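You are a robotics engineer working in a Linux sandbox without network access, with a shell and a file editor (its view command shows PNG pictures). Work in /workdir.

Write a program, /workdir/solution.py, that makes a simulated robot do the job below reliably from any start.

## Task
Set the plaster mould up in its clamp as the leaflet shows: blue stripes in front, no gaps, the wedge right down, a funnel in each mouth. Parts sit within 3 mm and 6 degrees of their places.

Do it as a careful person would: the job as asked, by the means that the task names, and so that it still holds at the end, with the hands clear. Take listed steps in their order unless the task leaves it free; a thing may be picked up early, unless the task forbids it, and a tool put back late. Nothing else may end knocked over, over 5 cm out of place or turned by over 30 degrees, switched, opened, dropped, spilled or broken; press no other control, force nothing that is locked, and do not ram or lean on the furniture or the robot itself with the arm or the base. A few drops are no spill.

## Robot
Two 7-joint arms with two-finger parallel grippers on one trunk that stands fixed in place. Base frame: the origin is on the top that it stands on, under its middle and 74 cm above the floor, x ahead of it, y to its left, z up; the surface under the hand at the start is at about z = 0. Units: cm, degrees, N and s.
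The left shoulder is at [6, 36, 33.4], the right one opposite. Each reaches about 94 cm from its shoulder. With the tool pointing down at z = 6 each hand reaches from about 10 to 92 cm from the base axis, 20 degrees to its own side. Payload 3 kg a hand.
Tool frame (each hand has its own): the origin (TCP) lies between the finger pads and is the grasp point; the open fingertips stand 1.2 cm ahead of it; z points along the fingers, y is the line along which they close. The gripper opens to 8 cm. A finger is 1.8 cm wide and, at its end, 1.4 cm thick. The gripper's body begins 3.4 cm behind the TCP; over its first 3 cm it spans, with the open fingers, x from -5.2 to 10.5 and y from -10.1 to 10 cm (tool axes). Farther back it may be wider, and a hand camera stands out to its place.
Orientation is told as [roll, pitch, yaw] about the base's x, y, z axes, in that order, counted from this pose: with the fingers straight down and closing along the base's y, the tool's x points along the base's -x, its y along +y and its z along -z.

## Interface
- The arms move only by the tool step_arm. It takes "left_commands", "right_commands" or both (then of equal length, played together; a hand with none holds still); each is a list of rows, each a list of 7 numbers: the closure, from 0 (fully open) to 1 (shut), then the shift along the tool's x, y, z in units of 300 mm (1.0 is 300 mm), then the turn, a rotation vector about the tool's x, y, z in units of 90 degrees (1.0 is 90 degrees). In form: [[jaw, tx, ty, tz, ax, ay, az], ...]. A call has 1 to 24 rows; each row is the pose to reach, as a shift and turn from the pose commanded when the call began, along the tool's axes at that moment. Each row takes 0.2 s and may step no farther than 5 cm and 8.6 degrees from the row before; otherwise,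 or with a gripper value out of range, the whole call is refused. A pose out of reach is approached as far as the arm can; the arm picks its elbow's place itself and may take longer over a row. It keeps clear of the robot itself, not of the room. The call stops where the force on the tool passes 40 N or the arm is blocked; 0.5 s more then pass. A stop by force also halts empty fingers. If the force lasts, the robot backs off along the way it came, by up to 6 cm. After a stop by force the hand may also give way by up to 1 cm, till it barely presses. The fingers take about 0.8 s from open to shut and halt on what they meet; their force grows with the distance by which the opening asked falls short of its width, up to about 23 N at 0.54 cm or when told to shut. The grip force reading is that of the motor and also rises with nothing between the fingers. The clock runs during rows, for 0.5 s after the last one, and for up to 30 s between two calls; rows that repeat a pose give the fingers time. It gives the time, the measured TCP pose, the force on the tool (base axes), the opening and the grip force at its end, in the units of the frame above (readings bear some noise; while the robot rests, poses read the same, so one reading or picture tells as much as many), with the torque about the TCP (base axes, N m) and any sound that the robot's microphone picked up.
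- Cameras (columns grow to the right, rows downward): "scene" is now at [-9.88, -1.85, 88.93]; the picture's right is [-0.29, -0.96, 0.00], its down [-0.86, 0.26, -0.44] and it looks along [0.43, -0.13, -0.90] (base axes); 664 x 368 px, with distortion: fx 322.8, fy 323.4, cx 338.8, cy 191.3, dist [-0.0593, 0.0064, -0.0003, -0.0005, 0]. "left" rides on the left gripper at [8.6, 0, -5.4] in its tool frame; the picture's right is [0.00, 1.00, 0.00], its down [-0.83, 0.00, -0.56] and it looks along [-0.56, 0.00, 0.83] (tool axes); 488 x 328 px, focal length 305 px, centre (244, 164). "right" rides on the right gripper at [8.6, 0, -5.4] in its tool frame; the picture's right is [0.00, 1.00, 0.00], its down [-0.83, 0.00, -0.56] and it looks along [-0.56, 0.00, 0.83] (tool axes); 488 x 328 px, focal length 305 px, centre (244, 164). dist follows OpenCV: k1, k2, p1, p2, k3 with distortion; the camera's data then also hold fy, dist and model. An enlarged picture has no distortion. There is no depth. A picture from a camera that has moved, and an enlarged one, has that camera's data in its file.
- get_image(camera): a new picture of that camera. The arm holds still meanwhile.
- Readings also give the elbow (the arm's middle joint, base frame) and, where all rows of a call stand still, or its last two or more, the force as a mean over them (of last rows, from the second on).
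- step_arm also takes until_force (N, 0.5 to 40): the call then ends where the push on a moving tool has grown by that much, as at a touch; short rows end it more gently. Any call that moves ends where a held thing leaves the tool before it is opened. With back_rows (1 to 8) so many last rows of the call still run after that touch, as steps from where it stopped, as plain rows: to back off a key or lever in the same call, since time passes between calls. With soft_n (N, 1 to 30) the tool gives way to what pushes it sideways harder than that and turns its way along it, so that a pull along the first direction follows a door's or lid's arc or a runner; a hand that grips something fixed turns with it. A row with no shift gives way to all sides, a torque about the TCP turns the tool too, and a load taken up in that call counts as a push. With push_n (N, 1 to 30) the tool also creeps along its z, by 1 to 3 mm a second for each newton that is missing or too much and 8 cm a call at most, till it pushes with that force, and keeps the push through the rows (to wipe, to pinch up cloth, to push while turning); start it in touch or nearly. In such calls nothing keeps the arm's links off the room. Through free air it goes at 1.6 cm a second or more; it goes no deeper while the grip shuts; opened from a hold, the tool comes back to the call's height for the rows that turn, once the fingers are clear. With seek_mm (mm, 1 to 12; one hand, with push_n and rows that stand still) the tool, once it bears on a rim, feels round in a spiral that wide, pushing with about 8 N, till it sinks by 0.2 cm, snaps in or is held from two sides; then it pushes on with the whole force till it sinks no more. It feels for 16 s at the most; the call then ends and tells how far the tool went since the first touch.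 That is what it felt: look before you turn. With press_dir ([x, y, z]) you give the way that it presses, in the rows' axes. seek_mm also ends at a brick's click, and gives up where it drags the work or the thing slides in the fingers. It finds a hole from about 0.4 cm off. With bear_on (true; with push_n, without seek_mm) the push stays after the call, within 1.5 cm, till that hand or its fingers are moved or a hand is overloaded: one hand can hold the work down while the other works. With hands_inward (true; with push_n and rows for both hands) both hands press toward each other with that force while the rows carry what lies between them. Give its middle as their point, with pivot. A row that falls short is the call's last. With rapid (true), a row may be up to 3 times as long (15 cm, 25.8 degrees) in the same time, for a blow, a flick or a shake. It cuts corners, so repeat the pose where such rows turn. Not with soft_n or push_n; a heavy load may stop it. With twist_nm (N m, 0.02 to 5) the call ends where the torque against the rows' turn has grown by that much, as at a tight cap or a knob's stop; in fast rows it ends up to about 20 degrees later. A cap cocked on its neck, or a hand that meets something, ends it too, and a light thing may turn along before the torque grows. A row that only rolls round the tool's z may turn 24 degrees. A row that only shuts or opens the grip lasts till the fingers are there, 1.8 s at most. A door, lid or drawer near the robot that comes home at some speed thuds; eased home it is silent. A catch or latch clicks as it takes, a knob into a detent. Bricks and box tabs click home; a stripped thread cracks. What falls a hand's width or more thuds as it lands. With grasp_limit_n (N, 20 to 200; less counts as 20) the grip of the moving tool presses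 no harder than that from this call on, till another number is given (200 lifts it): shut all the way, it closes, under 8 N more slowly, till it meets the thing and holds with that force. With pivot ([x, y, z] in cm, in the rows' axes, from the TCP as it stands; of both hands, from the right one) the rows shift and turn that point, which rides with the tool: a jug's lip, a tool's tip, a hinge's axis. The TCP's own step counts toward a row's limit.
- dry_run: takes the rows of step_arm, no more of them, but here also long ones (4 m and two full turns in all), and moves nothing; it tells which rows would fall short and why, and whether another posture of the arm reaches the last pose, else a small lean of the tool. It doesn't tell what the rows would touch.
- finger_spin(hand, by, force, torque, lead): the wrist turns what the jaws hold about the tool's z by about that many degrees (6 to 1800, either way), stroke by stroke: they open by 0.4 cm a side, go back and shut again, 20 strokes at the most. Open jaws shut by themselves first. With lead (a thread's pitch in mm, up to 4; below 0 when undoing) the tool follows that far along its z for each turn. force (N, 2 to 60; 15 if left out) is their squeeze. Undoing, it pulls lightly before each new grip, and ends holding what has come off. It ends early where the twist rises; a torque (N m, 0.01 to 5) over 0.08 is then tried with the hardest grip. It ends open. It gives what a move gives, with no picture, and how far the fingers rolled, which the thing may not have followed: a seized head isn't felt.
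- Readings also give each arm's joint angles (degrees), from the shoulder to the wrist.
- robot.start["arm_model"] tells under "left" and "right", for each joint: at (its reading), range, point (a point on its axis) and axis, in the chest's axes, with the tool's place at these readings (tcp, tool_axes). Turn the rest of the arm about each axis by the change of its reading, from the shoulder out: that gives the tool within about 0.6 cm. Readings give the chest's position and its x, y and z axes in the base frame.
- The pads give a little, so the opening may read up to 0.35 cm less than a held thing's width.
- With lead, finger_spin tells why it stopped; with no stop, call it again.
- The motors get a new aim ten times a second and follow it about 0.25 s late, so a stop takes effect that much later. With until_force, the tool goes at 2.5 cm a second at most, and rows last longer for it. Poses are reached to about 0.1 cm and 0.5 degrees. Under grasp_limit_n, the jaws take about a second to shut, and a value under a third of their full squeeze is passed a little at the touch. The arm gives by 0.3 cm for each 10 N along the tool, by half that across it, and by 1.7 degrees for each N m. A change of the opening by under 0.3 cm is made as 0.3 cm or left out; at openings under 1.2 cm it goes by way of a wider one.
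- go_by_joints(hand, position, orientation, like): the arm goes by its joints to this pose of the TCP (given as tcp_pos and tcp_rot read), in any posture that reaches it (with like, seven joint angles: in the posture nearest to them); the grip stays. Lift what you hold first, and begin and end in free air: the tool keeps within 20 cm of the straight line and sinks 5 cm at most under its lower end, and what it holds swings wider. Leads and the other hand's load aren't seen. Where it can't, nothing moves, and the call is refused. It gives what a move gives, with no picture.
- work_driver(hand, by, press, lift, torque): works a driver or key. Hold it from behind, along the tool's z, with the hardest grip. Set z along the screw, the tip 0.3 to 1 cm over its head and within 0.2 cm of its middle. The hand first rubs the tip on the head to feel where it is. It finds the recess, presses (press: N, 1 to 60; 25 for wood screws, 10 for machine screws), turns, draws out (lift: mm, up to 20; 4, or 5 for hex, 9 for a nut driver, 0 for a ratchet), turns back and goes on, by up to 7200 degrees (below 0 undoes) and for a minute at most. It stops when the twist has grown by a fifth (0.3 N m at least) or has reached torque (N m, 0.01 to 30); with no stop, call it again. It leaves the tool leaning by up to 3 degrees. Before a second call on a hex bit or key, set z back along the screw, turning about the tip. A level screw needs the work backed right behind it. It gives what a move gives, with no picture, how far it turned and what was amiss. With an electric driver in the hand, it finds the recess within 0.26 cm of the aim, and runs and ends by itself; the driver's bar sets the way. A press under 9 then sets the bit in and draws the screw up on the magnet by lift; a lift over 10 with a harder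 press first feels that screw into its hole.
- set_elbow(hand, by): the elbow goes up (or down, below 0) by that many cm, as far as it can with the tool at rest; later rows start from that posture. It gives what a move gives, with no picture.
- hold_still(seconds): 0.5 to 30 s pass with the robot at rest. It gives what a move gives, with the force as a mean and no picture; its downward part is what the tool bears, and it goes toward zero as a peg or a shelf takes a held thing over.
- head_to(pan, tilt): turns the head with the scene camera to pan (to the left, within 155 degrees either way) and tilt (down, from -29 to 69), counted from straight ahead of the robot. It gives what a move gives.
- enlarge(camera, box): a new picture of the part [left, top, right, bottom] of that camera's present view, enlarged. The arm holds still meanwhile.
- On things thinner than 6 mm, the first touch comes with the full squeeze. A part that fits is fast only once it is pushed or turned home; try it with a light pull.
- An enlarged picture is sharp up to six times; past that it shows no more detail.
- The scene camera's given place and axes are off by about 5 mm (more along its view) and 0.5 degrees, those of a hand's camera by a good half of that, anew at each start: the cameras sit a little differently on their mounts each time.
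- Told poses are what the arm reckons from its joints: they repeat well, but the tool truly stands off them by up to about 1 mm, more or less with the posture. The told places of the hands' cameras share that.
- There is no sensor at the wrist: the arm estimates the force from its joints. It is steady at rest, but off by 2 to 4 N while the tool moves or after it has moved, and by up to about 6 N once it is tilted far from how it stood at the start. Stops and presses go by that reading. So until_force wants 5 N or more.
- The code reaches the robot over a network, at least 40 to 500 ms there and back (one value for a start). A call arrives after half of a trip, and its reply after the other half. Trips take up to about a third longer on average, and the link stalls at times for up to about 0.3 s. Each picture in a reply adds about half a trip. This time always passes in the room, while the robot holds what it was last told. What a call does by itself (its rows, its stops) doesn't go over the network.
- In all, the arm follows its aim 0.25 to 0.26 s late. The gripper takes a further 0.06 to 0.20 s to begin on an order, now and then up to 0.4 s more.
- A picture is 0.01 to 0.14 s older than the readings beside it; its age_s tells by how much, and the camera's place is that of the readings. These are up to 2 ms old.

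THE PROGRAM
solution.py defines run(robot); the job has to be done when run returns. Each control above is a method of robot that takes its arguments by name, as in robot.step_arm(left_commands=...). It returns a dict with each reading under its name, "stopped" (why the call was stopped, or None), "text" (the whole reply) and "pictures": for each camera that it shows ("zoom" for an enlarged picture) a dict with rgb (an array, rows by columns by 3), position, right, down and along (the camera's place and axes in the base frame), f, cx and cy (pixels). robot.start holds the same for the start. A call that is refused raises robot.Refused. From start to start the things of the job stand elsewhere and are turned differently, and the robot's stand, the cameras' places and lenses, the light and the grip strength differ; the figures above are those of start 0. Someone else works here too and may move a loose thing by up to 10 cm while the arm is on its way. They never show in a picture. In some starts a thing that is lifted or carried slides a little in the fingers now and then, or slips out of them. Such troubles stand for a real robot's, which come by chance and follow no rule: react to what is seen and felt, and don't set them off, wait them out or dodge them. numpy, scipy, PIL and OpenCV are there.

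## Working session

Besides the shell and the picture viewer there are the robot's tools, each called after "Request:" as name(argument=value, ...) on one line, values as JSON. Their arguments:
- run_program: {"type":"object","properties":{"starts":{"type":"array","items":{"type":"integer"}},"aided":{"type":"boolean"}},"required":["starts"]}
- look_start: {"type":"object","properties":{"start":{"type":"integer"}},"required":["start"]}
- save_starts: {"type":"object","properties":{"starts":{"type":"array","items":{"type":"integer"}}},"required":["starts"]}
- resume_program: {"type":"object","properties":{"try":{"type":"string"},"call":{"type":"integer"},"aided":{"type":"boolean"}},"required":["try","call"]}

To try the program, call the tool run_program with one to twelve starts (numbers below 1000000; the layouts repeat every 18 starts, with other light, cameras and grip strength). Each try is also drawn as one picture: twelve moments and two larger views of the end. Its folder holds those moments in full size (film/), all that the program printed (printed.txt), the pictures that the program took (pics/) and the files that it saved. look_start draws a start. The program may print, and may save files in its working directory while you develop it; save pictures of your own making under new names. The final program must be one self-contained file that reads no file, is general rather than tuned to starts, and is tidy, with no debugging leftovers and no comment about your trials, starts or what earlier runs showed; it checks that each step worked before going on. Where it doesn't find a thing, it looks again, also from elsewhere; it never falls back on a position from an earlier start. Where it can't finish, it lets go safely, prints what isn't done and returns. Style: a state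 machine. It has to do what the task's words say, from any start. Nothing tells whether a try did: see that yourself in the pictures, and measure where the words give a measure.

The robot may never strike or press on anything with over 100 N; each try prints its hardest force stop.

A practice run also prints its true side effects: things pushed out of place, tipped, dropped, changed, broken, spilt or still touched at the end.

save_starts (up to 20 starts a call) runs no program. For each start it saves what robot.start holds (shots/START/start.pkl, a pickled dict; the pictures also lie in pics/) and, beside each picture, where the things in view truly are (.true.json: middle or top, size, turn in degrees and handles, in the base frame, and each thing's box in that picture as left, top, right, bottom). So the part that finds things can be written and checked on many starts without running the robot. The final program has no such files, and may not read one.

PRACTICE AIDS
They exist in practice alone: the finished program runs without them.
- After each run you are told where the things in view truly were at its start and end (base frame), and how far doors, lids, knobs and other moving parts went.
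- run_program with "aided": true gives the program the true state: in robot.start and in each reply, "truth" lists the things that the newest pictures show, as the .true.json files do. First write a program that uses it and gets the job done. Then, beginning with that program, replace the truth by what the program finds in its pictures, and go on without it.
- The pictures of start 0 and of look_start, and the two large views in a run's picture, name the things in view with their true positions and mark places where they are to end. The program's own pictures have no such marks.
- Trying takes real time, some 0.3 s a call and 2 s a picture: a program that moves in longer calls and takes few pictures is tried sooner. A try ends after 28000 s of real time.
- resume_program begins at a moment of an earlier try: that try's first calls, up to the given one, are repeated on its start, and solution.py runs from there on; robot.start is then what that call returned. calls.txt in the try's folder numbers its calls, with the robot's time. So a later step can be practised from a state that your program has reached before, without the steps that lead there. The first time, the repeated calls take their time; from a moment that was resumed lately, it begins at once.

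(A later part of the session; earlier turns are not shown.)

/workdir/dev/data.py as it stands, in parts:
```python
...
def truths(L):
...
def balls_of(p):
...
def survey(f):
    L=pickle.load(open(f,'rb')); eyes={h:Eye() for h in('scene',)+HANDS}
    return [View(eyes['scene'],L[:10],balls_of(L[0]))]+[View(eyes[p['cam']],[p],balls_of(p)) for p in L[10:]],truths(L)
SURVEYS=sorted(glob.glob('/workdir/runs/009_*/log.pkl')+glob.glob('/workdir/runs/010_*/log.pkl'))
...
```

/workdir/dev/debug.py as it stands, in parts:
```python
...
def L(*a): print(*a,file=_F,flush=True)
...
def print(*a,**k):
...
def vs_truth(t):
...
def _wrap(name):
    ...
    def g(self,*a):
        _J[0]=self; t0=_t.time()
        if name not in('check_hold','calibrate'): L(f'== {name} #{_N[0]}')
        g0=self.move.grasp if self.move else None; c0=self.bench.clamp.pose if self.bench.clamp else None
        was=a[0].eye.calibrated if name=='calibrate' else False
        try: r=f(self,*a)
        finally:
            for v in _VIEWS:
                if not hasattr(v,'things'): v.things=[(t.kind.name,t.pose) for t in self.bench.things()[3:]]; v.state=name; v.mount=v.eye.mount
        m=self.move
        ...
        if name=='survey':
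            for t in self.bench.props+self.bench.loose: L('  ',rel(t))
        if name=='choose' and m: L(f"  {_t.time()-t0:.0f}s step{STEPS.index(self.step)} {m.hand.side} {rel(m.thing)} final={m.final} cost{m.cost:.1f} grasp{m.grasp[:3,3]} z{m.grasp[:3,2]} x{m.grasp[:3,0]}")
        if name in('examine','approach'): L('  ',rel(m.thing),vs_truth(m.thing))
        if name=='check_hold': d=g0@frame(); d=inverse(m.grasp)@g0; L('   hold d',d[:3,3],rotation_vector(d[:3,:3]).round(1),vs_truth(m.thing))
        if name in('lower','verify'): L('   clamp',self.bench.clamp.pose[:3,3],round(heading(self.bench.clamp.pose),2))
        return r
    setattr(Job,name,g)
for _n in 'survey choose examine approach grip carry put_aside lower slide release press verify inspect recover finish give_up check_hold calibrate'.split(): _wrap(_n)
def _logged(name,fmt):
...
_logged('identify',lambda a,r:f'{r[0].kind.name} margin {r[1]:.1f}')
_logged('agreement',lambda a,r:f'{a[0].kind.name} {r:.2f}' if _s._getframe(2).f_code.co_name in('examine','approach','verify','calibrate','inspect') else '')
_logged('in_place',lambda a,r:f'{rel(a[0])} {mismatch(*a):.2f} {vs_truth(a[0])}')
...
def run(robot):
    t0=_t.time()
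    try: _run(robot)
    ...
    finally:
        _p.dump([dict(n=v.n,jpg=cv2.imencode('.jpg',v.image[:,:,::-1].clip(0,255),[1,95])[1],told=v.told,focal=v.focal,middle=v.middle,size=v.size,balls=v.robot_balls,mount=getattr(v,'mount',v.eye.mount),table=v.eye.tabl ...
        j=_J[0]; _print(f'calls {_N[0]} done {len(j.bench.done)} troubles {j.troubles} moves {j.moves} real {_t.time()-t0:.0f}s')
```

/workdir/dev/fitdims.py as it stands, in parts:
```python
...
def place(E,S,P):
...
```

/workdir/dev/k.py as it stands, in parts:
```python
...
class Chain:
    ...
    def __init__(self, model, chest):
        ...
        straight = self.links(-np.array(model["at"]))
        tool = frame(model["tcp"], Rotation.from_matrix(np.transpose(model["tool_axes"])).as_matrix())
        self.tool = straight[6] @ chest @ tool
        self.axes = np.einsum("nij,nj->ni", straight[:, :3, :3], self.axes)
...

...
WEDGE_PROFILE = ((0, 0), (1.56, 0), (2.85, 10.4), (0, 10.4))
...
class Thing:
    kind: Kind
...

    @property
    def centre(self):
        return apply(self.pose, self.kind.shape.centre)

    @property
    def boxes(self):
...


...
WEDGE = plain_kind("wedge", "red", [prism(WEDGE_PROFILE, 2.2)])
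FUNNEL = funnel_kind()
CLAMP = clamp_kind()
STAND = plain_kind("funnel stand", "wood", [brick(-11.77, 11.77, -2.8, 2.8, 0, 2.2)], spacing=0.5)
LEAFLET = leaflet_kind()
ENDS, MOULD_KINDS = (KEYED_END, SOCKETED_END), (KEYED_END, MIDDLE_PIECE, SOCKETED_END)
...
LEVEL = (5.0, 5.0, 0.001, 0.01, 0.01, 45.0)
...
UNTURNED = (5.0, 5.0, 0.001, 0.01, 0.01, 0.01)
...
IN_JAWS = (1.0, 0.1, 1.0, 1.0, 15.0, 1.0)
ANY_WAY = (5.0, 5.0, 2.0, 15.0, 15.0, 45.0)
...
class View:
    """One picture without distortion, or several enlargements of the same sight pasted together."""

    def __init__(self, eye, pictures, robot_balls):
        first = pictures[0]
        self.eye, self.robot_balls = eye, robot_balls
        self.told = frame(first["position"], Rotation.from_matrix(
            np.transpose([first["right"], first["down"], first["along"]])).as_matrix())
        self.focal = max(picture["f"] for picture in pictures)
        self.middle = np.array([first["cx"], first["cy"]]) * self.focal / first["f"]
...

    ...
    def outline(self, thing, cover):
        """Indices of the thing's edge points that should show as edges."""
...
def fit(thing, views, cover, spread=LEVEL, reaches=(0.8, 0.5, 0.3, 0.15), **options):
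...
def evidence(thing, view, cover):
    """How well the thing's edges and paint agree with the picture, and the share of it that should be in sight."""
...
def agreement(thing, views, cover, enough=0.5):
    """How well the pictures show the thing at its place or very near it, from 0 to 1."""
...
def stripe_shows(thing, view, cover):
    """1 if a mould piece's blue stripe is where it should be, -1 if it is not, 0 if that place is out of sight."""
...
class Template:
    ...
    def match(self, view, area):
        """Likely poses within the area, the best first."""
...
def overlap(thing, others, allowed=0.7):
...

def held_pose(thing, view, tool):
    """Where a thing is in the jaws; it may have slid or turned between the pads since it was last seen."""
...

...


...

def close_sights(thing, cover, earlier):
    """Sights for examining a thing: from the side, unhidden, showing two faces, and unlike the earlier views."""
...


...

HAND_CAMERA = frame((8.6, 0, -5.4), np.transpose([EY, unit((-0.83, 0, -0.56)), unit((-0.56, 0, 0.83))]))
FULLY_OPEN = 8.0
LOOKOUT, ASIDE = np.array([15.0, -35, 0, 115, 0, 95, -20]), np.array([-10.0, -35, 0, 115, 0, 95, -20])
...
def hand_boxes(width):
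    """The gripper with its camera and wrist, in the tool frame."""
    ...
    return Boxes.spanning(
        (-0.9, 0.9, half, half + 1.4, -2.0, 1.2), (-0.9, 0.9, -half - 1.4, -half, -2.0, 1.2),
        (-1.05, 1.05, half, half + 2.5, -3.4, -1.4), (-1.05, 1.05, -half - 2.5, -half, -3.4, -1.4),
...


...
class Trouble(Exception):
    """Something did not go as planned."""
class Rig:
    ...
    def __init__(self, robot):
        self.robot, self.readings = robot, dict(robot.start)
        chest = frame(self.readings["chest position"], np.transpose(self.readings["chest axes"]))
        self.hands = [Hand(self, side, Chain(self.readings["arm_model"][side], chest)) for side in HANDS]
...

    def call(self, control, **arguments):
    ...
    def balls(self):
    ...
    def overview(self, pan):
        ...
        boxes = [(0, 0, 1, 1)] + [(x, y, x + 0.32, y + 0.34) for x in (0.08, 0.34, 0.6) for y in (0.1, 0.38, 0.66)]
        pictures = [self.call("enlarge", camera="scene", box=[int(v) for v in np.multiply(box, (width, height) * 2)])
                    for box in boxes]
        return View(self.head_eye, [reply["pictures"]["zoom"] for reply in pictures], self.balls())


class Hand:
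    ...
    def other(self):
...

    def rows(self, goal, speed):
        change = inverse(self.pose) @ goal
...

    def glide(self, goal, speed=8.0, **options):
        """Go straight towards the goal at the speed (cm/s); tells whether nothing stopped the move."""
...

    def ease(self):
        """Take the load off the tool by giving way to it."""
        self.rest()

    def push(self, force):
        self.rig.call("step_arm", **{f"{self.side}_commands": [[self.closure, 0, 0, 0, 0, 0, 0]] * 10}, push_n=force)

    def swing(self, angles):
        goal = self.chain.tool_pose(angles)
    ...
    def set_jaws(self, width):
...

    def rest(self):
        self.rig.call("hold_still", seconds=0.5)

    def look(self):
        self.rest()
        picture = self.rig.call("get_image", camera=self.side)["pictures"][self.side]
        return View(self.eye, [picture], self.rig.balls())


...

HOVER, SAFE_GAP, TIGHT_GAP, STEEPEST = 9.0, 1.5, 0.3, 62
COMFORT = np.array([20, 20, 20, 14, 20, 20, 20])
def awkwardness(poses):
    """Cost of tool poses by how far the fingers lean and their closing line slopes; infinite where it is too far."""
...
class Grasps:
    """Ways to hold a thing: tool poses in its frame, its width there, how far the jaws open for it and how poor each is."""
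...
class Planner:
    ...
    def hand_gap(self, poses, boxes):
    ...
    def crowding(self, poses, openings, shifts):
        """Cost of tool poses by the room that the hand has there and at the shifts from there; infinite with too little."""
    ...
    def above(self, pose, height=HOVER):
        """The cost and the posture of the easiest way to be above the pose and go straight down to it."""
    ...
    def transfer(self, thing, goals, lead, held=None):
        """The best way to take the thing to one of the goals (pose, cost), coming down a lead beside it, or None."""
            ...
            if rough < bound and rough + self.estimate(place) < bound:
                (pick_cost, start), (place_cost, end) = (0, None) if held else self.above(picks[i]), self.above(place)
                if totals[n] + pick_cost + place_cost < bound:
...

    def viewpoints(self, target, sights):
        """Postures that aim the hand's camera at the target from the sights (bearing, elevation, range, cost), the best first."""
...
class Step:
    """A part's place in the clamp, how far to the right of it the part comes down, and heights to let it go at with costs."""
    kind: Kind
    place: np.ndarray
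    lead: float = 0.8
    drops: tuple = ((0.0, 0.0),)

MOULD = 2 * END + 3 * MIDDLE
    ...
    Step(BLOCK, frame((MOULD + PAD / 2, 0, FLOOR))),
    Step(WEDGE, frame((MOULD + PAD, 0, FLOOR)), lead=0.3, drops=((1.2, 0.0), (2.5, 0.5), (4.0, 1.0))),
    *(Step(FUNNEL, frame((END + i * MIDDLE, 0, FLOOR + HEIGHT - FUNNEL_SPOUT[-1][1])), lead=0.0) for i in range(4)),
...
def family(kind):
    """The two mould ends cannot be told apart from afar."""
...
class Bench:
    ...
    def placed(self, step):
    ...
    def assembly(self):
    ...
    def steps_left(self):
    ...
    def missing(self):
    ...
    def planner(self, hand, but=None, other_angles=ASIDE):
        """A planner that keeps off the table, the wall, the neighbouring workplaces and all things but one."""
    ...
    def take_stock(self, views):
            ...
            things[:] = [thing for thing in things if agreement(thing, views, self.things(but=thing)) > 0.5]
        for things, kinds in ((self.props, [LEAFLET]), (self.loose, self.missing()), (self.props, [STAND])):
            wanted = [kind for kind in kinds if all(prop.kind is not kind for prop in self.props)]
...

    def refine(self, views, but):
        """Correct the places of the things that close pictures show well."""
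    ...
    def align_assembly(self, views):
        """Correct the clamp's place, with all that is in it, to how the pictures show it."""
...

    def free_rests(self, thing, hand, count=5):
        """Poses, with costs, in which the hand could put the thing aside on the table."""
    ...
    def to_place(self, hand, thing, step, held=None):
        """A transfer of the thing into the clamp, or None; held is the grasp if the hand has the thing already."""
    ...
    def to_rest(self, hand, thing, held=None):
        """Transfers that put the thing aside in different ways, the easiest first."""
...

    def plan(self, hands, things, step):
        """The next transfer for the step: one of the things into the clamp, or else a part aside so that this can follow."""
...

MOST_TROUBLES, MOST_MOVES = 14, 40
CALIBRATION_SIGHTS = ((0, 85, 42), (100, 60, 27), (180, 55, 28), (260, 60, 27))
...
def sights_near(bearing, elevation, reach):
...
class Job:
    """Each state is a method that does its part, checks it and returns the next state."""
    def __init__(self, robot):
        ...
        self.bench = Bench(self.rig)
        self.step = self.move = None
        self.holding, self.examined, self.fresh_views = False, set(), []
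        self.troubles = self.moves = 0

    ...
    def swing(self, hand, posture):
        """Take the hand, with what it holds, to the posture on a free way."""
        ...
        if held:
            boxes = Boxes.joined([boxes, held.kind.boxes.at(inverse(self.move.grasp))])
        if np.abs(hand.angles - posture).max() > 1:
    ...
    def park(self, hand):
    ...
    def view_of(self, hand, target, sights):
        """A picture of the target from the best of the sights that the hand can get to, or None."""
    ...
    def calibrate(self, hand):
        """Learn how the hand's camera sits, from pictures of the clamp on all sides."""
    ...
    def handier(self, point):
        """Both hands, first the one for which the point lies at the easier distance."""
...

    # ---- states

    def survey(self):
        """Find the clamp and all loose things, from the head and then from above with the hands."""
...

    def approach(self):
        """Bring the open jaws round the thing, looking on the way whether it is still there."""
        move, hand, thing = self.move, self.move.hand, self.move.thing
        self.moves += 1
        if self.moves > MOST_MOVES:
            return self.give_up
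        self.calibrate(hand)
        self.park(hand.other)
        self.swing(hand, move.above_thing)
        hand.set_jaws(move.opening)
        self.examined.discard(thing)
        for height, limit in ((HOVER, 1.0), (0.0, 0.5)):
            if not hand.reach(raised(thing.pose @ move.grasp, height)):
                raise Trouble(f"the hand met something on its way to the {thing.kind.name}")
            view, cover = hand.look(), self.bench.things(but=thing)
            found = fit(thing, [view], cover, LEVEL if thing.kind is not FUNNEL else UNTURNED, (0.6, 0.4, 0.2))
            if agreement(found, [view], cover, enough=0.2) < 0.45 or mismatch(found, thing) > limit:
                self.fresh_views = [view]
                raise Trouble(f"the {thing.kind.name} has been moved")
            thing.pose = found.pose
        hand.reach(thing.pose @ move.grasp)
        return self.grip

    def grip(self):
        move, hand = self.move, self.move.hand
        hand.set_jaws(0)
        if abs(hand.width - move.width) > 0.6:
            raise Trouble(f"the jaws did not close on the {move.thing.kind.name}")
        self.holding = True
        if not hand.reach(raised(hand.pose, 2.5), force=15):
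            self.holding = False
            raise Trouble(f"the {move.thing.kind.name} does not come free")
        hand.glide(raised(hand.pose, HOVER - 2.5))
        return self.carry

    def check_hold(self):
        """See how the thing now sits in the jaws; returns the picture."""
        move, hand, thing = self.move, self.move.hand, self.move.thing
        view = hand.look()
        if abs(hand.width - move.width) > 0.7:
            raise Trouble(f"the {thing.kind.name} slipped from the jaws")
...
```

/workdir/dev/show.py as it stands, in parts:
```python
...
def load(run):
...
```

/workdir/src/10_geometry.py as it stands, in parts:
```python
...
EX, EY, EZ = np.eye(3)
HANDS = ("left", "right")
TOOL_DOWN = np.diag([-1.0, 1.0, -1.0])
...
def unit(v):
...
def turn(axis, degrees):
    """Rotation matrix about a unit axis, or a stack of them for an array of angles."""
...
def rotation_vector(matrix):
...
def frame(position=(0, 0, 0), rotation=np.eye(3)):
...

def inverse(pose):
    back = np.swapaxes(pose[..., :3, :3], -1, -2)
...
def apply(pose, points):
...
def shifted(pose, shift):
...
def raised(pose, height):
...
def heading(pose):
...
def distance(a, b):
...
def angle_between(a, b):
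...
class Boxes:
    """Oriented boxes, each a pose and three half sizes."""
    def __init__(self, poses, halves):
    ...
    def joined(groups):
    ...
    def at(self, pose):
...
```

```bash
cd /workdir; cat > dev/h1.py <<'E'
from show import *
V=load(sys.argv[1])
for n,v in V.items():
    if v.state!='check_hold': continue
    tool=v.told@inverse(HAND_CAMERA)
    t=min((t for t in v.things if t.kind not in(CLAMP,STAND,LEAFLET)),key=lambda t:np.linalg.norm(t.centre-tool[:3,3]))
    cover=[o for o in v.things if o is not t]
    print(n,t.kind.name[:6],np.round(evidence(t,v,cover),2),np.round(evidence(t,v,()),2),len(v.outline(t,cover)),(inverse(t.pose)@tool)[:3,3])
E
cd dev; python3 h1.py 012; python3 show.py 012 145,148,152,181,185,221 3
```

```text
70 keyed  [0.91 0.73] [0.91 0.73] 104 [ 0.63 -0.03  6.3 ]
73 keyed  [1.   0.73] [1.   0.73] 100 [ 0.62 -0.02  6.28]
77 keyed  [1.   0.73] [1.   0.73] 100 [ 0.64 -0.03  6.29]
106 middle [1.   0.75] [1.   0.75] 115 [-0.07 -0.03  5.7 ]
110 middle [1.   0.75] [1.   0.75] 115 [-0.08 -0.02  5.7 ]
114 middle [1.   0.75] [1.   0.75] 115 [-0.08 -0.02  5.71]
145 middle [0.99 0.64] [0.99 0.64] 137 [ 0.09 -0.07  5.73]
148 middle [0.83 0.63] [0.83 0.63] 137 [ 0.08 -0.07  5.72]
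152 middle [0.93 0.31] [0.43 0.63] 60 [ 0.06 -0.07  5.7 ]
181 middle [1.   0.96] [1.   0.96] 165 [ 0.14 -0.07  8.26]
185 middle [0.89 0.96] [0.89 0.96] 167 [ 0.13 -0.08  8.28]
189 middle [0.95 0.72] [0.56 0.95] 98 [ 0.11 -0.07  8.28]
218 socket [0.98 0.76] [0.98 0.76] 119 [ 0.47 -0.07  5.77]
221 socket [0.85 0.76] [0.85 0.76] 119 [ 0.48 -0.08  5.76]
225 socket [0.49 0.79] [0.49 0.79] 42 [-0.21 -0.08  5.72]
```

View /workdir/v/a.png

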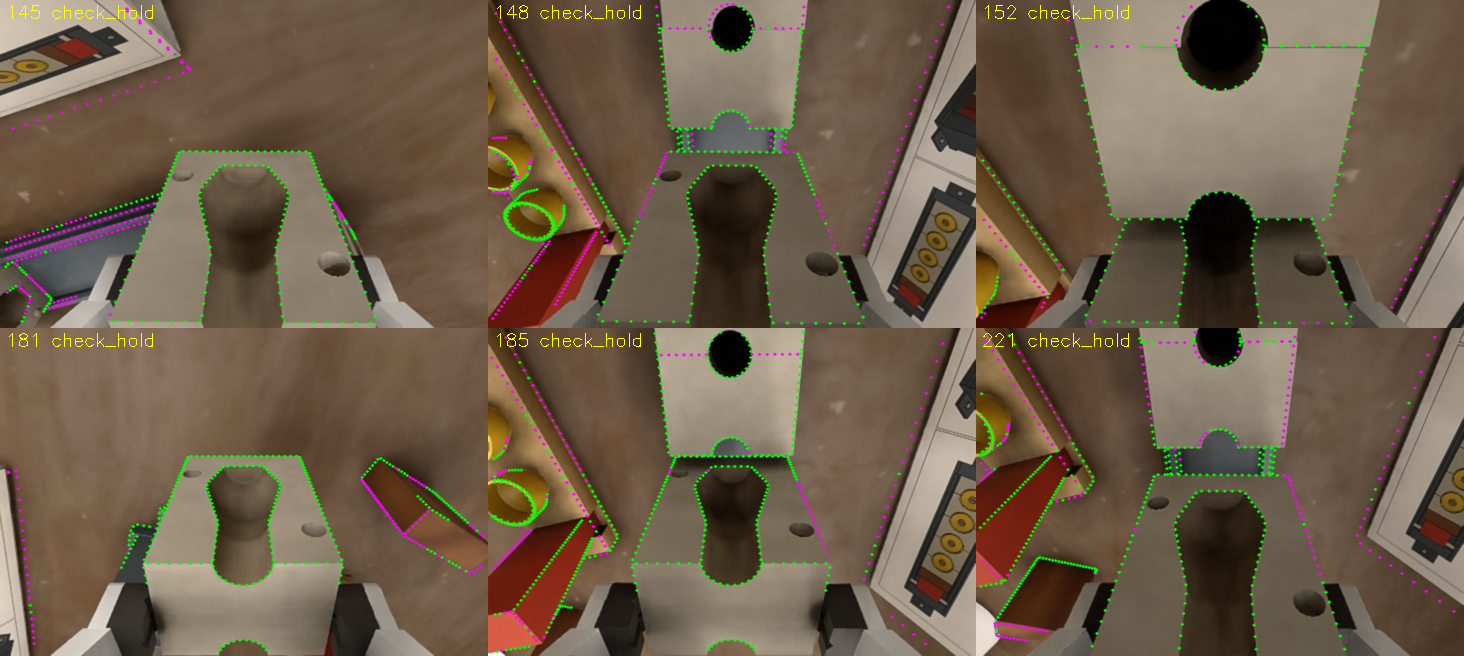

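```bash
cd /workdir/dev; cat > h2.py <<'E'
from show import *
import re
V=load(sys.argv[1]); log=open(glob.glob(f'../runs/{sys.argv[1]}*')[0]+'/log.txt').read().split('\n')
for l in log:
    m=re.match(r'  #(\d+) t\d+ \w+ ([lr]).* r(\[.*?\])',l)
    if m: side,rot=m[2],eval(m[3])
    m=re.match(r'  #(\d+) look F.* p\[(.*)\]',l)
    if m:
        v=V[int(m[1])]; p=np.array(m[2].split(),float); tool=v.told@inverse(HAND_CAMERA)
        d=tool[:3,3]-p
        print(m[1],side,rot,'base',d,'tool',tool[:3,:3].T@d, Rotation.from_matrix(tool[:3,:3]@TOOL_DOWN).as_euler('xyz',degrees=True)-rot)
E
python3 h2.py 012 | awk 'NR%2'; cat ../start0/pics/000_left.json
```

```text
18 l [0.1, 29.0, 180.0] base [-0.08  0.12  0.05] tool [-0.05 -0.12 -0.08] [   0.21   -0.22 -359.84]
24 l [0.0, -1.0, 0.1] base [-0.04  0.13  0.06] tool [ 0.04  0.13 -0.06] [-0.08 -0.23 -0.14]
30 l [0.1, 32.0, 0.1] base [-0.01  0.12  0.03] tool [ 0.03  0.12 -0.02] [-0.04 -0.21  0.  ]
37 r [0.1, 4.2, -60.0] base [-0.08  0.08  0.13] tool [ 0.12 -0.03 -0.12] [-0.03 -0.29 -0.01]
43 r [0.1, 3.9, 79.8] base [-0.09  0.1   0.08] tool [-0.08  0.11 -0.08] [-0.03 -0.2  -0.1 ]
49 r [0.3, 32.0, 45.1] base [-0.03  0.11  0.08] tool [-0.01  0.1  -0.1 ] [-0.08 -0.11 -0.07]
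55 r [-0.1, -14.1, -151.1] base [-0.06  0.11  0.07] tool [-0.02 -0.13 -0.07] [ 0.05 -0.21 -0.18]
64 r [0.1, -0.2, -15.5] base [-0.09  0.07  0.08] tool [ 0.11  0.04 -0.08] [ 0.01 -0.24 -0.06]
73 r [-0.4, 0.2, 90.1] base [-0.07  0.09  0.1 ] tool [-0.09  0.07 -0.1 ] [ 0.02 -0.2  -0.09]
86 r [-0.3, -0.9, 90.0] base [-0.06  0.1   0.09] tool [-0.1   0.06 -0.09] [ 0.04 -0.14 -0.01]
92 r [0.1, -1.9, 175.5] base [-0.06  0.09  0.08] tool [-0.07 -0.08 -0.08] [ 0.11 -0.24 -0.05]
100 r [-0.3, -5.3, 40.9] base [-0.07  0.08  0.08] tool [-0.01  0.1  -0.08] [-0.03 -0.26 -0.05]
110 r [-0.2, -4.8, 89.8] base [-0.04  0.11  0.07] tool [-0.12  0.04 -0.06] [ 0.02 -0.15  0.42]
123 r [0.2, -4.9, 89.3] base [-0.07  0.09  0.09] tool [-0.09  0.07 -0.08] [ 0.04 -0.11  0.01]
131 l [0.2, -1.9, -155.3] base [-0.02  0.15  0.04] tool [ 0.04 -0.14 -0.04] [-0.02 -0.19  0.01]
139 l [0.1, 5.1, 159.6] base [0.01 0.14 0.03] tool [-0.04 -0.13 -0.04] [ 0.01 -0.12 -0.02]
148 l [0.2, 4.9, -90.1] base [-0.04  0.13  0.09] tool [ 0.14 -0.04 -0.08] [ 0.01 -0.29  0.35]
161 l [-0.2, 5.2, -90.1] base [-0.06  0.11  0.05] tool [ 0.11 -0.06 -0.04] [ 0.   -0.28 -0.01]
167 l [0.1, -14.1, 147.9] base [-0.03  0.15  0.  ] tool [-0.1  -0.12  0.02] [-0.02 -0.16  0.05]
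175 l [-0.3, 5.1, 103.0] base [-0.02  0.15  0.03] tool [-0.15 -0.02 -0.05] [-0.03 -0.19 -0.11]
185 l [0.3, 5.1, -90.5] base [-0.01  0.11  0.03] tool [ 0.11 -0.01 -0.02] [-0.03 -0.32 -0.05]
198 l [0.3, 5.2, -90.0] base [-0.02  0.11  0.02] tool [ 0.11 -0.02 -0.01] [-0.02 -0.21 -0.07]
204 l [-0.2, -2.0, 151.6] base [-0.03  0.13  0.02] tool [-0.09 -0.1  -0.02] [ 0.01 -0.12  0.06]
212 l [0.4, 0.0, -163.5] base [-0.02  0.16  0.03] tool [ 0.03 -0.16 -0.03] [ 0.03 -0.23 -0.07]
221 l [0.3, -0.1, -90.5] base [-0.01  0.1   0.05] tool [ 0.1  -0.01 -0.05] [-0.01 -0.22 -0.03]
{"position": [46.24, 3.32, 32.55], "right": [-0.0002, 1.0, -0.0002], "down": [0.8269, 0.0004, 0.5623], "along": [0.5623, -0.0001, -0.8269], "f": 304.6, "cx": 244.0, "cy": 164.0, "age_s": 0.035}
```

```bash
cd /workdir/dev; cat > h3.py <<'E'
from data import *
for s in sorted(int(x.split('/')[-1]) for x in glob.glob('../shots/*'))[:12]:
    D=pickle.load(open(f'../shots/{s}/start.pkl','rb')); o=[]
    for h in HANDS:
        T=frame(D[h+'_tcp_pos'],Rotation.from_euler('xyz',D[h+'_tcp_rot'],degrees=True).as_matrix()@TOOL_DOWN); p=D['pictures'][h]
        C=frame(p['position'],np.transpose([p['right'],p['down'],p['along']])); M=inverse(T)@C
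        o+=[M[:3,3],rotation_vector(HAND_CAMERA[:3,:3].T@M[:3,:3]),p['f'],p['cx'],p['cy']]
    print(s,*o)
E
python3 h3.py
```

```text
0 [ 8.51 -0.01 -5.42] [-0.21 -0.   -0.02] 304.6 244.0 164.0 [ 8.53  0.03 -5.47] [-0.23  0.04 -0.02] 304.6 244.0 164.0
1 [ 8.62  0.12 -5.38] [-0.14 -0.04  0.02] 304.6 244.0 164.0 [ 8.68  0.11 -5.45] [-0.17 -0.01  0.06] 304.6 244.0 164.0
2 [ 8.59 -0.1  -5.4 ] [-0.21 -0.11 -0.06] 304.6 244.0 164.0 [ 8.55 -0.1  -5.47] [-0.17 -0.11 -0.08] 304.6 244.0 164.0
3 [ 8.66  0.07 -5.42] [-0.09 -0.03  0.11] 304.6 244.0 164.0 [ 8.66  0.07 -5.45] [-0.08 -0.04  0.09] 304.6 244.0 164.0
4 [ 8.75  0.07 -5.41] [-0.26  0.07  0.08] 304.6 244.0 164.0 [ 8.74 -0.01 -5.47] [-0.23  0.08  0.04] 304.6 244.0 164.0
5 [ 8.53 -0.07 -5.41] [-0.31  0.06 -0.03] 304.6 244.0 164.0 [ 8.52 -0.03 -5.44] [-0.3  -0.   -0.01] 304.6 244.0 164.0
6 [ 8.68  0.05 -5.42] [-0.12 -0.06 -0.07] 304.6 244.0 164.0 [ 8.7  -0.01 -5.45] [-0.17 -0.04 -0.05] 304.6 244.0 164.0
7 [ 8.6  -0.11 -5.39] [-0.23  0.03 -0.04] 304.6 244.0 164.0 [ 8.53 -0.08 -5.46] [-0.19  0.   -0.  ] 304.6 244.0 164.0
8 [ 8.54  0.02 -5.42] [-0.14  0.03 -0.08] 304.6 244.0 164.0 [ 8.54  0.06 -5.43] [-0.23 -0.04 -0.03] 304.6 244.0 164.0
9 [ 8.67  0.1  -5.4 ] [-0.23 -0.09 -0.  ] 304.6 244.0 164.0 [ 8.71  0.05 -5.44] [-0.24 -0.12  0.01] 304.6 244.0 164.0
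10 [ 8.64  0.12 -5.44] [-0.2  -0.09  0.03] 304.6 244.0 164.0 [ 8.71  0.09 -5.47] [-0.22 -0.12  0.02] 304.6 244.0 164.0
11 [ 8.74 -0.07 -5.42] [-0.31  0.03 -0.03] 304.6 244.0 164.0 [ 8.68 -0.08 -5.45] [-0.3   0.   -0.01] 304.6 244.0 164.0
```

```bash
cd /workdir; python3 - <<'E'
import re
def sub(f,a,b,n=1):
    s=open(f).read(); assert s.count(a)>=1,(f,a); open(f,'w').write(s.replace(a,b) if n==0 else s.replace(a,b,n))
# camera pose from the tool's reading
sub('src/50_body.py','HAND_CAMERA = frame((8.6, 0, -5.4), np.transpose([EY, unit((-0.83, 0, -0.56)), unit((-0.56, 0, 0.83))]))',
 'HAND_CAMERA = frame((8.6, 0, -5.4), turn(EY, -34.2) @ turn(EZ, 90))')
sub('src/40_vision.py','''    def __init__(self, eye, pictures, robot_balls):
        first = pictures[0]
        self.eye, self.robot_balls = eye, robot_balls
        self.told = frame(first["position"], Rotation.from_matrix(
            np.transpose([first["right"], first["down"], first["along"]])).as_matrix())
''','''    def __init__(self, eye, told, pictures, robot_balls):
        first = pictures[0]
        self.eye, self.told, self.robot_balls = eye, told, robot_balls
''')
sub('src/10_geometry.py','''def inverse(pose):''','''def frame_of_axes(position, axes):
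    return frame(position, Rotation.from_matrix(np.transpose(axes)).as_matrix())


def inverse(pose):''')
sub('src/20_kinematics.py','''tool = frame(model["tcp"], Rotation.from_matrix(np.transpose(model["tool_axes"])).as_matrix())
        self.tool = straight[6] @ chest @ tool''','''self.tool = straight[6] @ chest @ frame_of_axes(model["tcp"], model["tool_axes"])''')
sub('src/55_robot.py','frame(self.readings["chest position"], np.transpose(self.readings["chest axes"]))','frame_of_axes(self.readings["chest position"], self.readings["chest axes"])')
sub('src/55_robot.py','''        pictures = [self.call("enlarge", camera="scene", box=[int(v) for v in np.multiply(box, (width, height) * 2)])
                    for box in boxes]
        return View(self.head_eye, [reply["pictures"]["zoom"] for reply in pictures], self.balls())''',
'''        pictures = [self.call("enlarge", camera="scene", box=box.tolist())["pictures"]["zoom"]
                    for box in np.multiply(boxes, (width, height) * 2).astype(int)]
        told = frame_of_axes(pictures[0]["position"], [pictures[0][axis] for axis in ("right", "down", "along")])
        return View(self.head_eye, told, pictures, self.balls())''')
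sub('src/55_robot.py','''    def ease(self):
        """Take the load off the tool by giving way to it."""
        self.rest()

    def push(self, force):
        self.rig.call("step_arm", **{f"{self.side}_commands": [[self.closure, 0, 0, 0, 0, 0, 0]] * 10}, push_n=force)

''','')
sub('src/55_robot.py','''    def rest(self):
        self.rig.call("hold_still", seconds=0.5)

    def look(self):
        self.rest()
        picture = self.rig.call("get_image", camera=self.side)["pictures"][self.side]
        return View(self.eye, [picture], self.rig.balls())''','''    def look(self):
        self.rig.call("hold_still", seconds=0.5)
        picture = self.rig.call("get_image", camera=self.side)["pictures"][self.side]
        return View(self.eye, self.pose @ HAND_CAMERA, [picture], self.rig.balls())''')
sub('src/55_robot.py','''    def rows(self, goal, speed):''','''    @property
    def gripping(self):
        return self.closure == 1 and self.width > 0.5

    def rows(self, goal, speed):''')
s=open('src/45_finding.py').read()
a=s.index('def held_pose'); b=s.index('def close_sights')
s=s[:a]+'''def held_pose(thing, view, tool, cover):
    """Where a thing is in the jaws; it may have slid down or turned between the pads since it was last seen."""
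    def attempt(drop, degrees):
        start = Thing(thing.kind, raised(tool @ frame(rotation=turn(EY, degrees)) @ inverse(tool) @ thing.pose, -drop))
        found = fit(start, [view], cover, IN_JAWS, (0.5, 0.3, 0.15, 0.08), axes=tool[:3, :3])
        score, share = evidence(found, view, cover)
        return score * min(1.0, share / 0.25), found.pose

    score, pose = attempt(0, 0)
    if score < 0.75:
        starts = itertools.product(np.arange(-0.6, 3.7, 0.6), range(-30, 31, 10))
        rival = max((attempt(*start) for start in starts), key=lambda pair: pair[0])
        score, pose = rival if rival[0] > max(0.6, score + 0.15) else (score, pose)
    return pose if score > 0.5 else thing.pose


def mismatch(thing, other, weights=(1, 1, 1)):
    """The farthest that a point of the thing is from the same point of the other; a funnel may be turned about its axis."""
    points = np.array([(0, 0, 0), (0, 0, 4.0)]) if thing.kind is FUNNEL else thing.kind.shape.corners
    return np.linalg.norm((apply(thing.pose, points) - apply(other.pose, points)) * weights, axis=1).max()


def in_place(thing, place):
    """Whether a thing seen from above sits at the place; such a sight tells heights less well."""
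    return mismatch(thing, place, (1, 1, 0.7)) < 0.35


'''+s[b:]
open('src/45_finding.py','w').write(s)

s=open('src/60_planning.py').read()
a=s.index('    def viewpoints')
s=s[:a]+'''    def stances(self, poses, costs, height):
        """Of the tool poses, those that the hand can come down to from the height, each with its posture there, the best first."""
        ways = [(cost + strain, pose, posture) for pose, cost in zip(poses, costs) if np.isfinite(cost)
                for strain, posture in [self.above(pose, height)] if posture is not None]
        return [way[1:] for way in sorted(ways, key=lambda way: way[0])]

    def viewpoints(self, target, sights):
        """Postures that aim the hand's camera at the target from the sights (bearing, elevation, range, cost), the best first."""
        bearing, elevation, reach, costs = np.transpose(sights)
        level = turn(EZ, bearing) @ EX
        along = -(np.cos(np.radians(elevation))[:, None] * level + np.sin(np.radians(elevation))[:, None] * EZ)
        right = np.cross(level, EZ)
        cameras = frame(target - reach[:, None] * along, np.stack([right, np.cross(along, right), along], -1))
        poses = cameras @ inverse(HAND_CAMERA)
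        free = self.hand_gap(poses, hand_boxes(FULLY_OPEN)) > SAFE_GAP + 0.5
        return [posture for _, posture in self.stances(poses, np.where(free, costs, np.inf), 0)]

    def pushes(self, point):
        """Poses and postures from which the shut fingers can press down on the point, the best first."""
        rotations = [turn(EZ, yaw) @ turn(EY, lean) @ TOOL_DOWN for yaw in range(0, 360, 30) for lean in (0, -18, 18, -35, 35)]
        poses = frame(point, rotations) @ frame(-FINGERTIP * EZ)
        costs = 3 * awkwardness(poses) + self.crowding(poses, np.zeros(len(poses)), np.array([0, 2, 5, HOVER])[:, None] * EZ)
        return self.stances(poses, costs, HOVER)
'''
s=s.replace("self.above(picks[i]), self.above(place)","self.above(picks[i]), self.above(place, HOVER + SLIDE)")
s=s.replace("HOVER, SAFE_GAP, TIGHT_GAP, STEEPEST = 9.0, 1.5, 0.3, 62","HOVER, SLIDE, SAFE_GAP, TIGHT_GAP, STEEPEST = 9.0, 2.5, 1.5, 0.3, 62")
open('src/60_planning.py','w').write(s)
sub('src/50_body.py','FULLY_OPEN = 8.0','FULLY_OPEN, FINGERTIP = 8.0, 1.2')
sub('src/50_body.py','(-0.9, 0.9, half, half + 1.4, -2.0, 1.2), (-0.9, 0.9, -half - 1.4, -half, -2.0, 1.2)','(-0.9, 0.9, half, half + 1.4, -2.0, FINGERTIP), (-0.9, 0.9, -half - 1.4, -half, -2.0, FINGERTIP)')

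sub('src/65_bench.py','''    def plan(self, hands, things, step):''','''    def onward(self, move, step, regrip):
        """The way on for a thing that is held otherwise than planned: to its goal, or else aside to be taken anew."""
        hand, thing = move.hand, move.thing
        held = Grasps(*(np.array([value]) for value in (move.grasp, move.width, move.opening, 0.0)))
        if move.final:
            same = None if regrip else self.to_place(hand, thing, step, held)
        else:
            same = self.planner(hand, but=thing).transfer(thing, [(move.goal, 0)], np.zeros(3), held)
        return same or next(self.to_rest(hand, thing, held), None)

    def plan(self, hands, things, step):''')
sub('src/65_bench.py','''        for things, kinds in (''','''        for step in self.steps_left()[:1]:
            if family(step.kind) in self.missing():
                self.loose += self.fallen_in(step, views)
        for things, kinds in (''')
sub('src/65_bench.py','''    def refine(self''','''    def fallen_in(self, step, views):
        """The step's part, if it stands in the clamp at or next to its place."""
        cover = self.things()
        starts = [Thing(step.kind, self.placed(step).pose @ frame((x, 0, z))) for x in (0, step.lead) for z in (0, 0.8)]
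        fits = [fit(start, views, cover, ANY_WAY) for start in starts]
        score, best = max(((agreement(thing, views, cover), thing) for thing in fits), key=lambda pair: pair[0])
        return [best] if score > 0.6 and not overlap(best, cover) else []

    def refine(self''')

s=open('src/70_job.py').read()
a=s.index('    def approach(self)')
s=s[:a]+'''    def approach(self):
        """Bring the open jaws round the thing, looking on the way whether it is still there."""
        move, hand, thing = self.move, self.move.hand, self.move.thing
        self.moves += 1
        if self.moves > MOST_MOVES:
            return self.give_up
        self.calibrate(hand)
        self.park(hand.other)
        self.swing(hand, move.above_thing)
        hand.set_jaws(move.opening)
        self.examined.discard(thing)
        for height, limit in ((HOVER, 1.0), (0.0, 0.5)):
            if not hand.reach(raised(thing.pose @ move.grasp, height)):
                raise Trouble(f"the hand met something on its way to the {thing.kind.name}")
            view, cover = hand.look(), self.bench.things(but=thing)
            found = fit(thing, [view], cover, LEVEL if thing.kind is not FUNNEL else UNTURNED, (0.6, 0.4, 0.2))
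            if agreement(found, [view], cover, enough=0.2) < 0.45 or mismatch(found, thing) > limit:
                self.fresh_views = [view]
                raise Trouble(f"the {thing.kind.name} has been moved")
            thing.pose = found.pose
        hand.reach(thing.pose @ move.grasp)
        return self.grip

    def grip(self):
        """Shut the jaws on the thing and lift it."""
        move, hand, bench = self.move, self.move.hand, self.bench
        hand.set_jaws(0)
        if abs(hand.width - move.width) > 0.6:
            raise Trouble(f"the jaws did not close on the {move.thing.kind.name}")
        if move.thing.kind in MOULD_KINDS and mismatch(move.thing, bench.placed(self.step)) < 1:
            hand.reach(shifted(hand.pose, self.step.lead * bench.clamp.pose[:3, 0]), speed=1.0)
        lifted = hand.reach(raised(hand.pose, 2.5), force=15)
        if hand.gripping and not lifted:
            raise Trouble(f"the {move.thing.kind.name} does not come free")
        self.holding, self.first_grasp, self.setbacks = True, move.grasp, 0
        hand.glide(raised(hand.pose, HOVER - 2.5))
        return self.carry

    def carry(self):
        self.check_hold()
        self.swing(self.move.hand, self.move.above_goal)
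        return self.lower if self.move.final else self.put_aside

    def put_aside(self):
        """Set the thing down on the table, to be taken in another way or to be out of the way."""
        move, hand = self.move, self.move.hand
        for height in (HOVER, 2.0):
            self.check_hold()
            if not hand.reach(raised(move.goal @ move.grasp, height)):
                raise Trouble(f"the {move.thing.kind.name} met something on its way down")
        hand.reach(raised(move.goal @ move.grasp, -0.4), speed=0.8, force=6)
        self.let_go()
        return self.examine

    def lower(self):
        """Bring the part down into the clamp a little beside its place, aiming anew on the way."""
        move, hand, bench, step = self.move, self.move.hand, self.bench, self.step
        in_clamp = inverse(bench.clamp.pose) @ move.goal
        for height, speed in ((HOVER, 2.5), (2.3, 2.5), (-0.3, 0.8)):
            bench.align_assembly([self.check_hold()])
            move.goal = bench.clamp.pose @ in_clamp
            beside = shifted(move.goal @ move.grasp, step.lead * bench.clamp.pose[:3, 0])
            hand.reach(raised(beside, hand.pose[2, 3] - beside[2, 3]))
            hand.reach(raised(beside, height), speed)
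            if not hand.gripping or hand.pose[2, 3] > beside[2, 3] + max(height, 0) + step.play:
                raise Trouble(f"the {step.kind.name} does not go down into its place")
        return self.slide if step.lead > step.play else self.release

    def slide(self):
        """Push the part to the left until it bears on its neighbour."""
        hand, left = self.move.hand, -self.bench.clamp.pose[:3, 0]
        hand.reach(shifted(hand.pose, (self.step.lead + 0.6) * left), speed=0.4, force=12)
        return self.release

    def release(self):
        self.let_go()
        return self.press if self.step.kind is WEDGE else self.verify

    def press(self):
        """Push the wedge right down with the shut fingers."""
        bench, wedge = self.bench, self.move.thing
        top = apply(bench.placed(self.step).pose, np.insert(np.mean(WEDGE_PROFILE[2:], 0), 1, 0))
        for hand in (self.move.hand, self.move.hand.other):
            for pose, posture in bench.planner(hand, but=wedge).pushes(top)[:1]:
                self.calibrate(hand)
                self.park(hand.other)
                self.swing(hand, posture)
                hand.set_jaws(0)
                hand.reach(raised(pose, 2.5))
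                hand.reach(raised(pose, -1.5), speed=0.6, force=PRESS)
                hand.glide(raised(pose, HOVER))
                hand.set_jaws(FULLY_OPEN)
                self.move.hand = hand
                return self.verify
        raise Trouble("the top of the wedge is out of reach")

    def verify(self):
        """Measure where the part has come to sit."""
        bench, thing, step = self.bench, self.move.thing, self.step
        view, cover = self.move.hand.look(), bench.things(but=thing)
        bench.align_assembly([view])
        thing.pose = fit(bench.placed(step), [view], cover, ANY_WAY).pose
        if not in_place(thing, bench.placed(step)) or agreement(thing, [view], cover) < 0.4:
            self.fresh_views = [view]
            raise Trouble(f"the {step.kind.name} does not sit in its place")
        bench.loose.remove(thing)
        bench.done.append(step)
        return self.choose

    def inspect(self):
        """Look the whole mould over from the front; a funnel or the wedge that is amiss is set again."""
        bench = self.bench
        target = apply(bench.clamp.pose, (MOULD / 2 + 1.5, 0, 6))
        hand, front = self.handier(target)[0], heading(bench.clamp.pose) - 90
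        self.calibrate(hand)
        views = list(filter(None, (self.view_of(hand, target, sights_near(front + aside, 40, 28)) for aside in (-25, 25))))
        amiss = bench.amiss(views)
        if not amiss:
            return self.finish
        bench.done = [step for step in bench.done if step not in amiss]
        if any(step.kind not in (WEDGE, FUNNEL) for step in amiss):
            return self.give_up
        self.fresh_views = views
        raise Trouble(f"the {amiss[0].kind.name} no longer sits in its place")

    def recover(self):
        """Get the hands clear; go on with what they still hold, or else from a new survey."""
        self.clear_hands()
        return self.replan if self.holding else self.survey

    def replan(self):
        """Find a new way for the held thing; a heavy one that has slid far, or one that will not go in, is taken anew."""
        move = self.move
        self.setbacks += 1
        regrip = self.setbacks > 3 or (move.thing.kind in MOULD_KINDS and distance(move.grasp, self.first_grasp) > 1.2)
        self.move = self.bench.onward(move, self.step, regrip) or move
        return self.carry

    def finish(self):
        for hand in self.rig.hands:
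            with suppress(Trouble):
                self.park(hand)

    def give_up(self):
        """Set down what is held, draw back and tell what is left."""
        with suppress(Trouble):
            if self.holding:
                hand = self.move.hand
                self.move = self.bench.onward(replace(self.move, final=True), self.step, regrip=True) or self.move
                with suppress(Trouble):
                    self.swing(hand, self.move.above_goal)
                hand.reach(raised(hand.pose, -hand.pose[2, 3]), force=6)
                self.let_go()
            self.clear_hands()
        print("Not done:", ", ".join(step.kind.name for step in self.bench.steps_left()) or "the last inspection")
        return self.finish


def run(robot):
    Job(robot).run()
'''
s=s.replace('''    # ---- states
''','''    # ---- holding things

    def check_hold(self):
        """See how the thing now sits in the jaws; returns the picture."""
        move, hand, thing = self.move, self.move.hand, self.move.thing
        view, before = hand.look(), move.grasp
        if not hand.gripping:
            raise Trouble(f"the {thing.kind.name} slipped from the jaws")
        thing.pose = hand.pose @ inverse(before)
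        thing.pose = held_pose(thing, view, hand.pose, self.bench.things(but=thing))
        move.grasp = inverse(thing.pose) @ hand.pose
        if distance(move.grasp, before) > 0.6 or angle_between(move.grasp, before) > 6:
            raise Trouble(f"the {thing.kind.name} slid in the jaws")
        return view

    def let_go(self):
        move, hand = self.move, self.move.hand
        hand.set_jaws(move.opening)
        move.thing.pose, self.holding = move.goal, False
        hand.glide(raised(hand.pose, HOVER))

    def clear_hands(self):
        """Raise both hands above the things; a thing that was lost is forgotten, one that is stuck is let go."""
        if self.holding and not self.move.hand.gripping:
            self.holding = False
            self.bench.loose.remove(self.move.thing)
        for hand in self.rig.hands:
            if hand.gripping and not self.holding:
                hand.set_jaws(self.move.opening)
            if hand.pose[2, 3] < CLEAR:
                hand.reach(raised(hand.pose, CLEAR - hand.pose[2, 3]), force=15)
            if not hand.gripping:
                hand.set_jaws(FULLY_OPEN)

    # ---- states
''')
s=s.replace('''            boxes = Boxes.joined([boxes, held.kind.boxes.at(inverse(self.move.grasp))])''',
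'''            in_jaws = inverse(self.move.grasp)
            boxes = Boxes.joined([boxes, held.kind.boxes.at(in_jaws), held.kind.boxes.at(shifted(in_jaws, SLIDE * EZ))])''')
s=s.replace('MOST_TROUBLES, MOST_MOVES = 14, 40','MOST_TROUBLES, MOST_MOVES = 30, 40\nCLEAR, PRESS = 18.0, 28')
s=s.replace('''        self.step = self.move = None
''','''        self.step = self.move = self.first_grasp = None
''').replace('self.troubles = self.moves = 0','self.troubles = self.moves = self.setbacks = 0')
open('src/70_job.py','w').write(s)
sub('src/65_bench.py','''    """A part's place in the clamp, how far to the right of it the part comes down, and heights to let it go at with costs."""
    kind: Kind
    place: np.ndarray
    lead: float = 0.8
''','''    """A part's place in the clamp, how far to the right of it the part comes down, how far above its aim it may
    come to a stop, and heights to let it go at with their costs."""
    kind: Kind
    place: np.ndarray
    lead: float = 0.8
    play: float = 0.35
''')
sub('src/65_bench.py','lead=0.3, drops','lead=0.15, play=1.5, drops')
sub('src/65_bench.py','''    def free_rests(''','''    def amiss(self, views):
        """The steps whose parts the pictures show out of place or without their stripe."""
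        self.align_assembly(views)
        parts = self.assembly()

        def sound(part):
            cover = [thing for thing in self.body + self.props + parts if thing is not part]
            found = fit(part, views, cover, ANY_WAY, (0.4, 0.25, 0.15))
            striped = part.kind not in MOULD_KINDS or sum(stripe_shows(part, view, cover) for view in views) >= 0
            return striped and in_place(found, part) and agreement(found, views, cover) > 0.35

        return [step for step, part in zip(self.done, parts[1:]) if not sound(part)]

    def free_rests(''')
sub('dev/debug.py',"v.image[:,:,::-1].clip(0,255),","v.image[:,:,::-1].clip(0,255).astype('uint8'),")
sub('dev/debug.py',"inspect recover finish","inspect recover replan finish")
sub('dev/debug.py','''        try: r=f(self,*a)
        finally:
''','''        try: r=f(self,*a)
        finally:
            if name=='check_hold': m=self.move; d=inverse(m.grasp)@g0; L('   hold d',d[:3,3],rotation_vector(d[:3,:3]).round(1),vs_truth(m.thing))
''')
sub('dev/debug.py','''        if name=='check_hold': d=g0@frame(); d=inverse(m.grasp)@g0; L('   hold d',d[:3,3],rotation_vector(d[:3,:3]).round(1),vs_truth(m.thing))
''','')
sub('dev/debug.py',"if name=='choose' and m:","if name in('choose','replan') and m:")
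sub('dev/debug.py',"'calibrate','inspect')","'calibrate','sound')")
sub('dev/data.py',"return [View(eyes['scene'],L[:10],balls_of(L[0]))]+[View(eyes[p['cam']],[p],balls_of(p)) for p in L[10:]],truths(L)",
"told=lambda p:frame_of_axes(p['position'],[p['right'],p['down'],p['along']])\n    return [View(eyes['scene'],told(L[0]),L[:10],balls_of(L[0]))]+[View(eyes[p['cam']],told(p),[p],balls_of(p)) for p in L[10:]],truths(L)")
E
python3 dev/build.py dev/debug.py; cd dev; python3 -c "
from k import *
print(HAND_CAMERA.round(4))"; python3 p1.py
```

```text
[[ 0.     -0.8271 -0.5621  8.6   ]
 [ 1.      0.      0.      0.    ]
 [ 0.     -0.5621  0.8271 -5.4   ]
 [ 0.      0.      0.      1.    ]]
 0 [miR6.8/40 [ 21 -44]->[ 42 -50]]miR1.4/5 prL7.1/0 35s
 1 [weL3.3/2 [ 25 -24]->[40 22]]weL7.1/53 41s
 2 [prL3.3/10 [45 -2]->[ 32 -24]]miL4.5/20 [weR7.3/55 [31 -8]->[22 22]]prL4.2/0 weR6.9/28 73s
 3 prL7.6/0 24s
 4 miR6.1/40 miR12.1/30 weR9.4/53 fuR9.4/10 fuR9.8/15 43s
 5 prL5.8/5 weL9.2/28 fuL9.6/40 17s
 6 [prR3.8/30 [ 24 -46]->[28 25]]prR4.4/0 [weL2.6/7 [ 27 -24]->[51 25]]weR7.1/28 35s
 7 prL7.1/10 17s
 8 weL11.9/33 30s
 9 [prL4.3/5 [ 27 -35]->[34 17]]prL7.0/0 fuL5.2/15 40s
11 [prL4.4/0 [ 17 -18]->[ 26 -26]]prL4.3/0 26s
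13 keL5.8/10 miL11.0/40 we--NONE[ 33 -28   1] 25s
14 [soR2.6/0 [14  1]->[36 22]]soR3.4/5 [weR7.3/60 [ 24 -16]->[40 26]][prL3.9/0 [ 22 -27]->[ 24 -28]]prL4.4/5 weR7.7/28 68s
16 [weL2.7/7 [ 21 -24]->[50 22]]weR8.1/28 fuR6.5/32 34s
```

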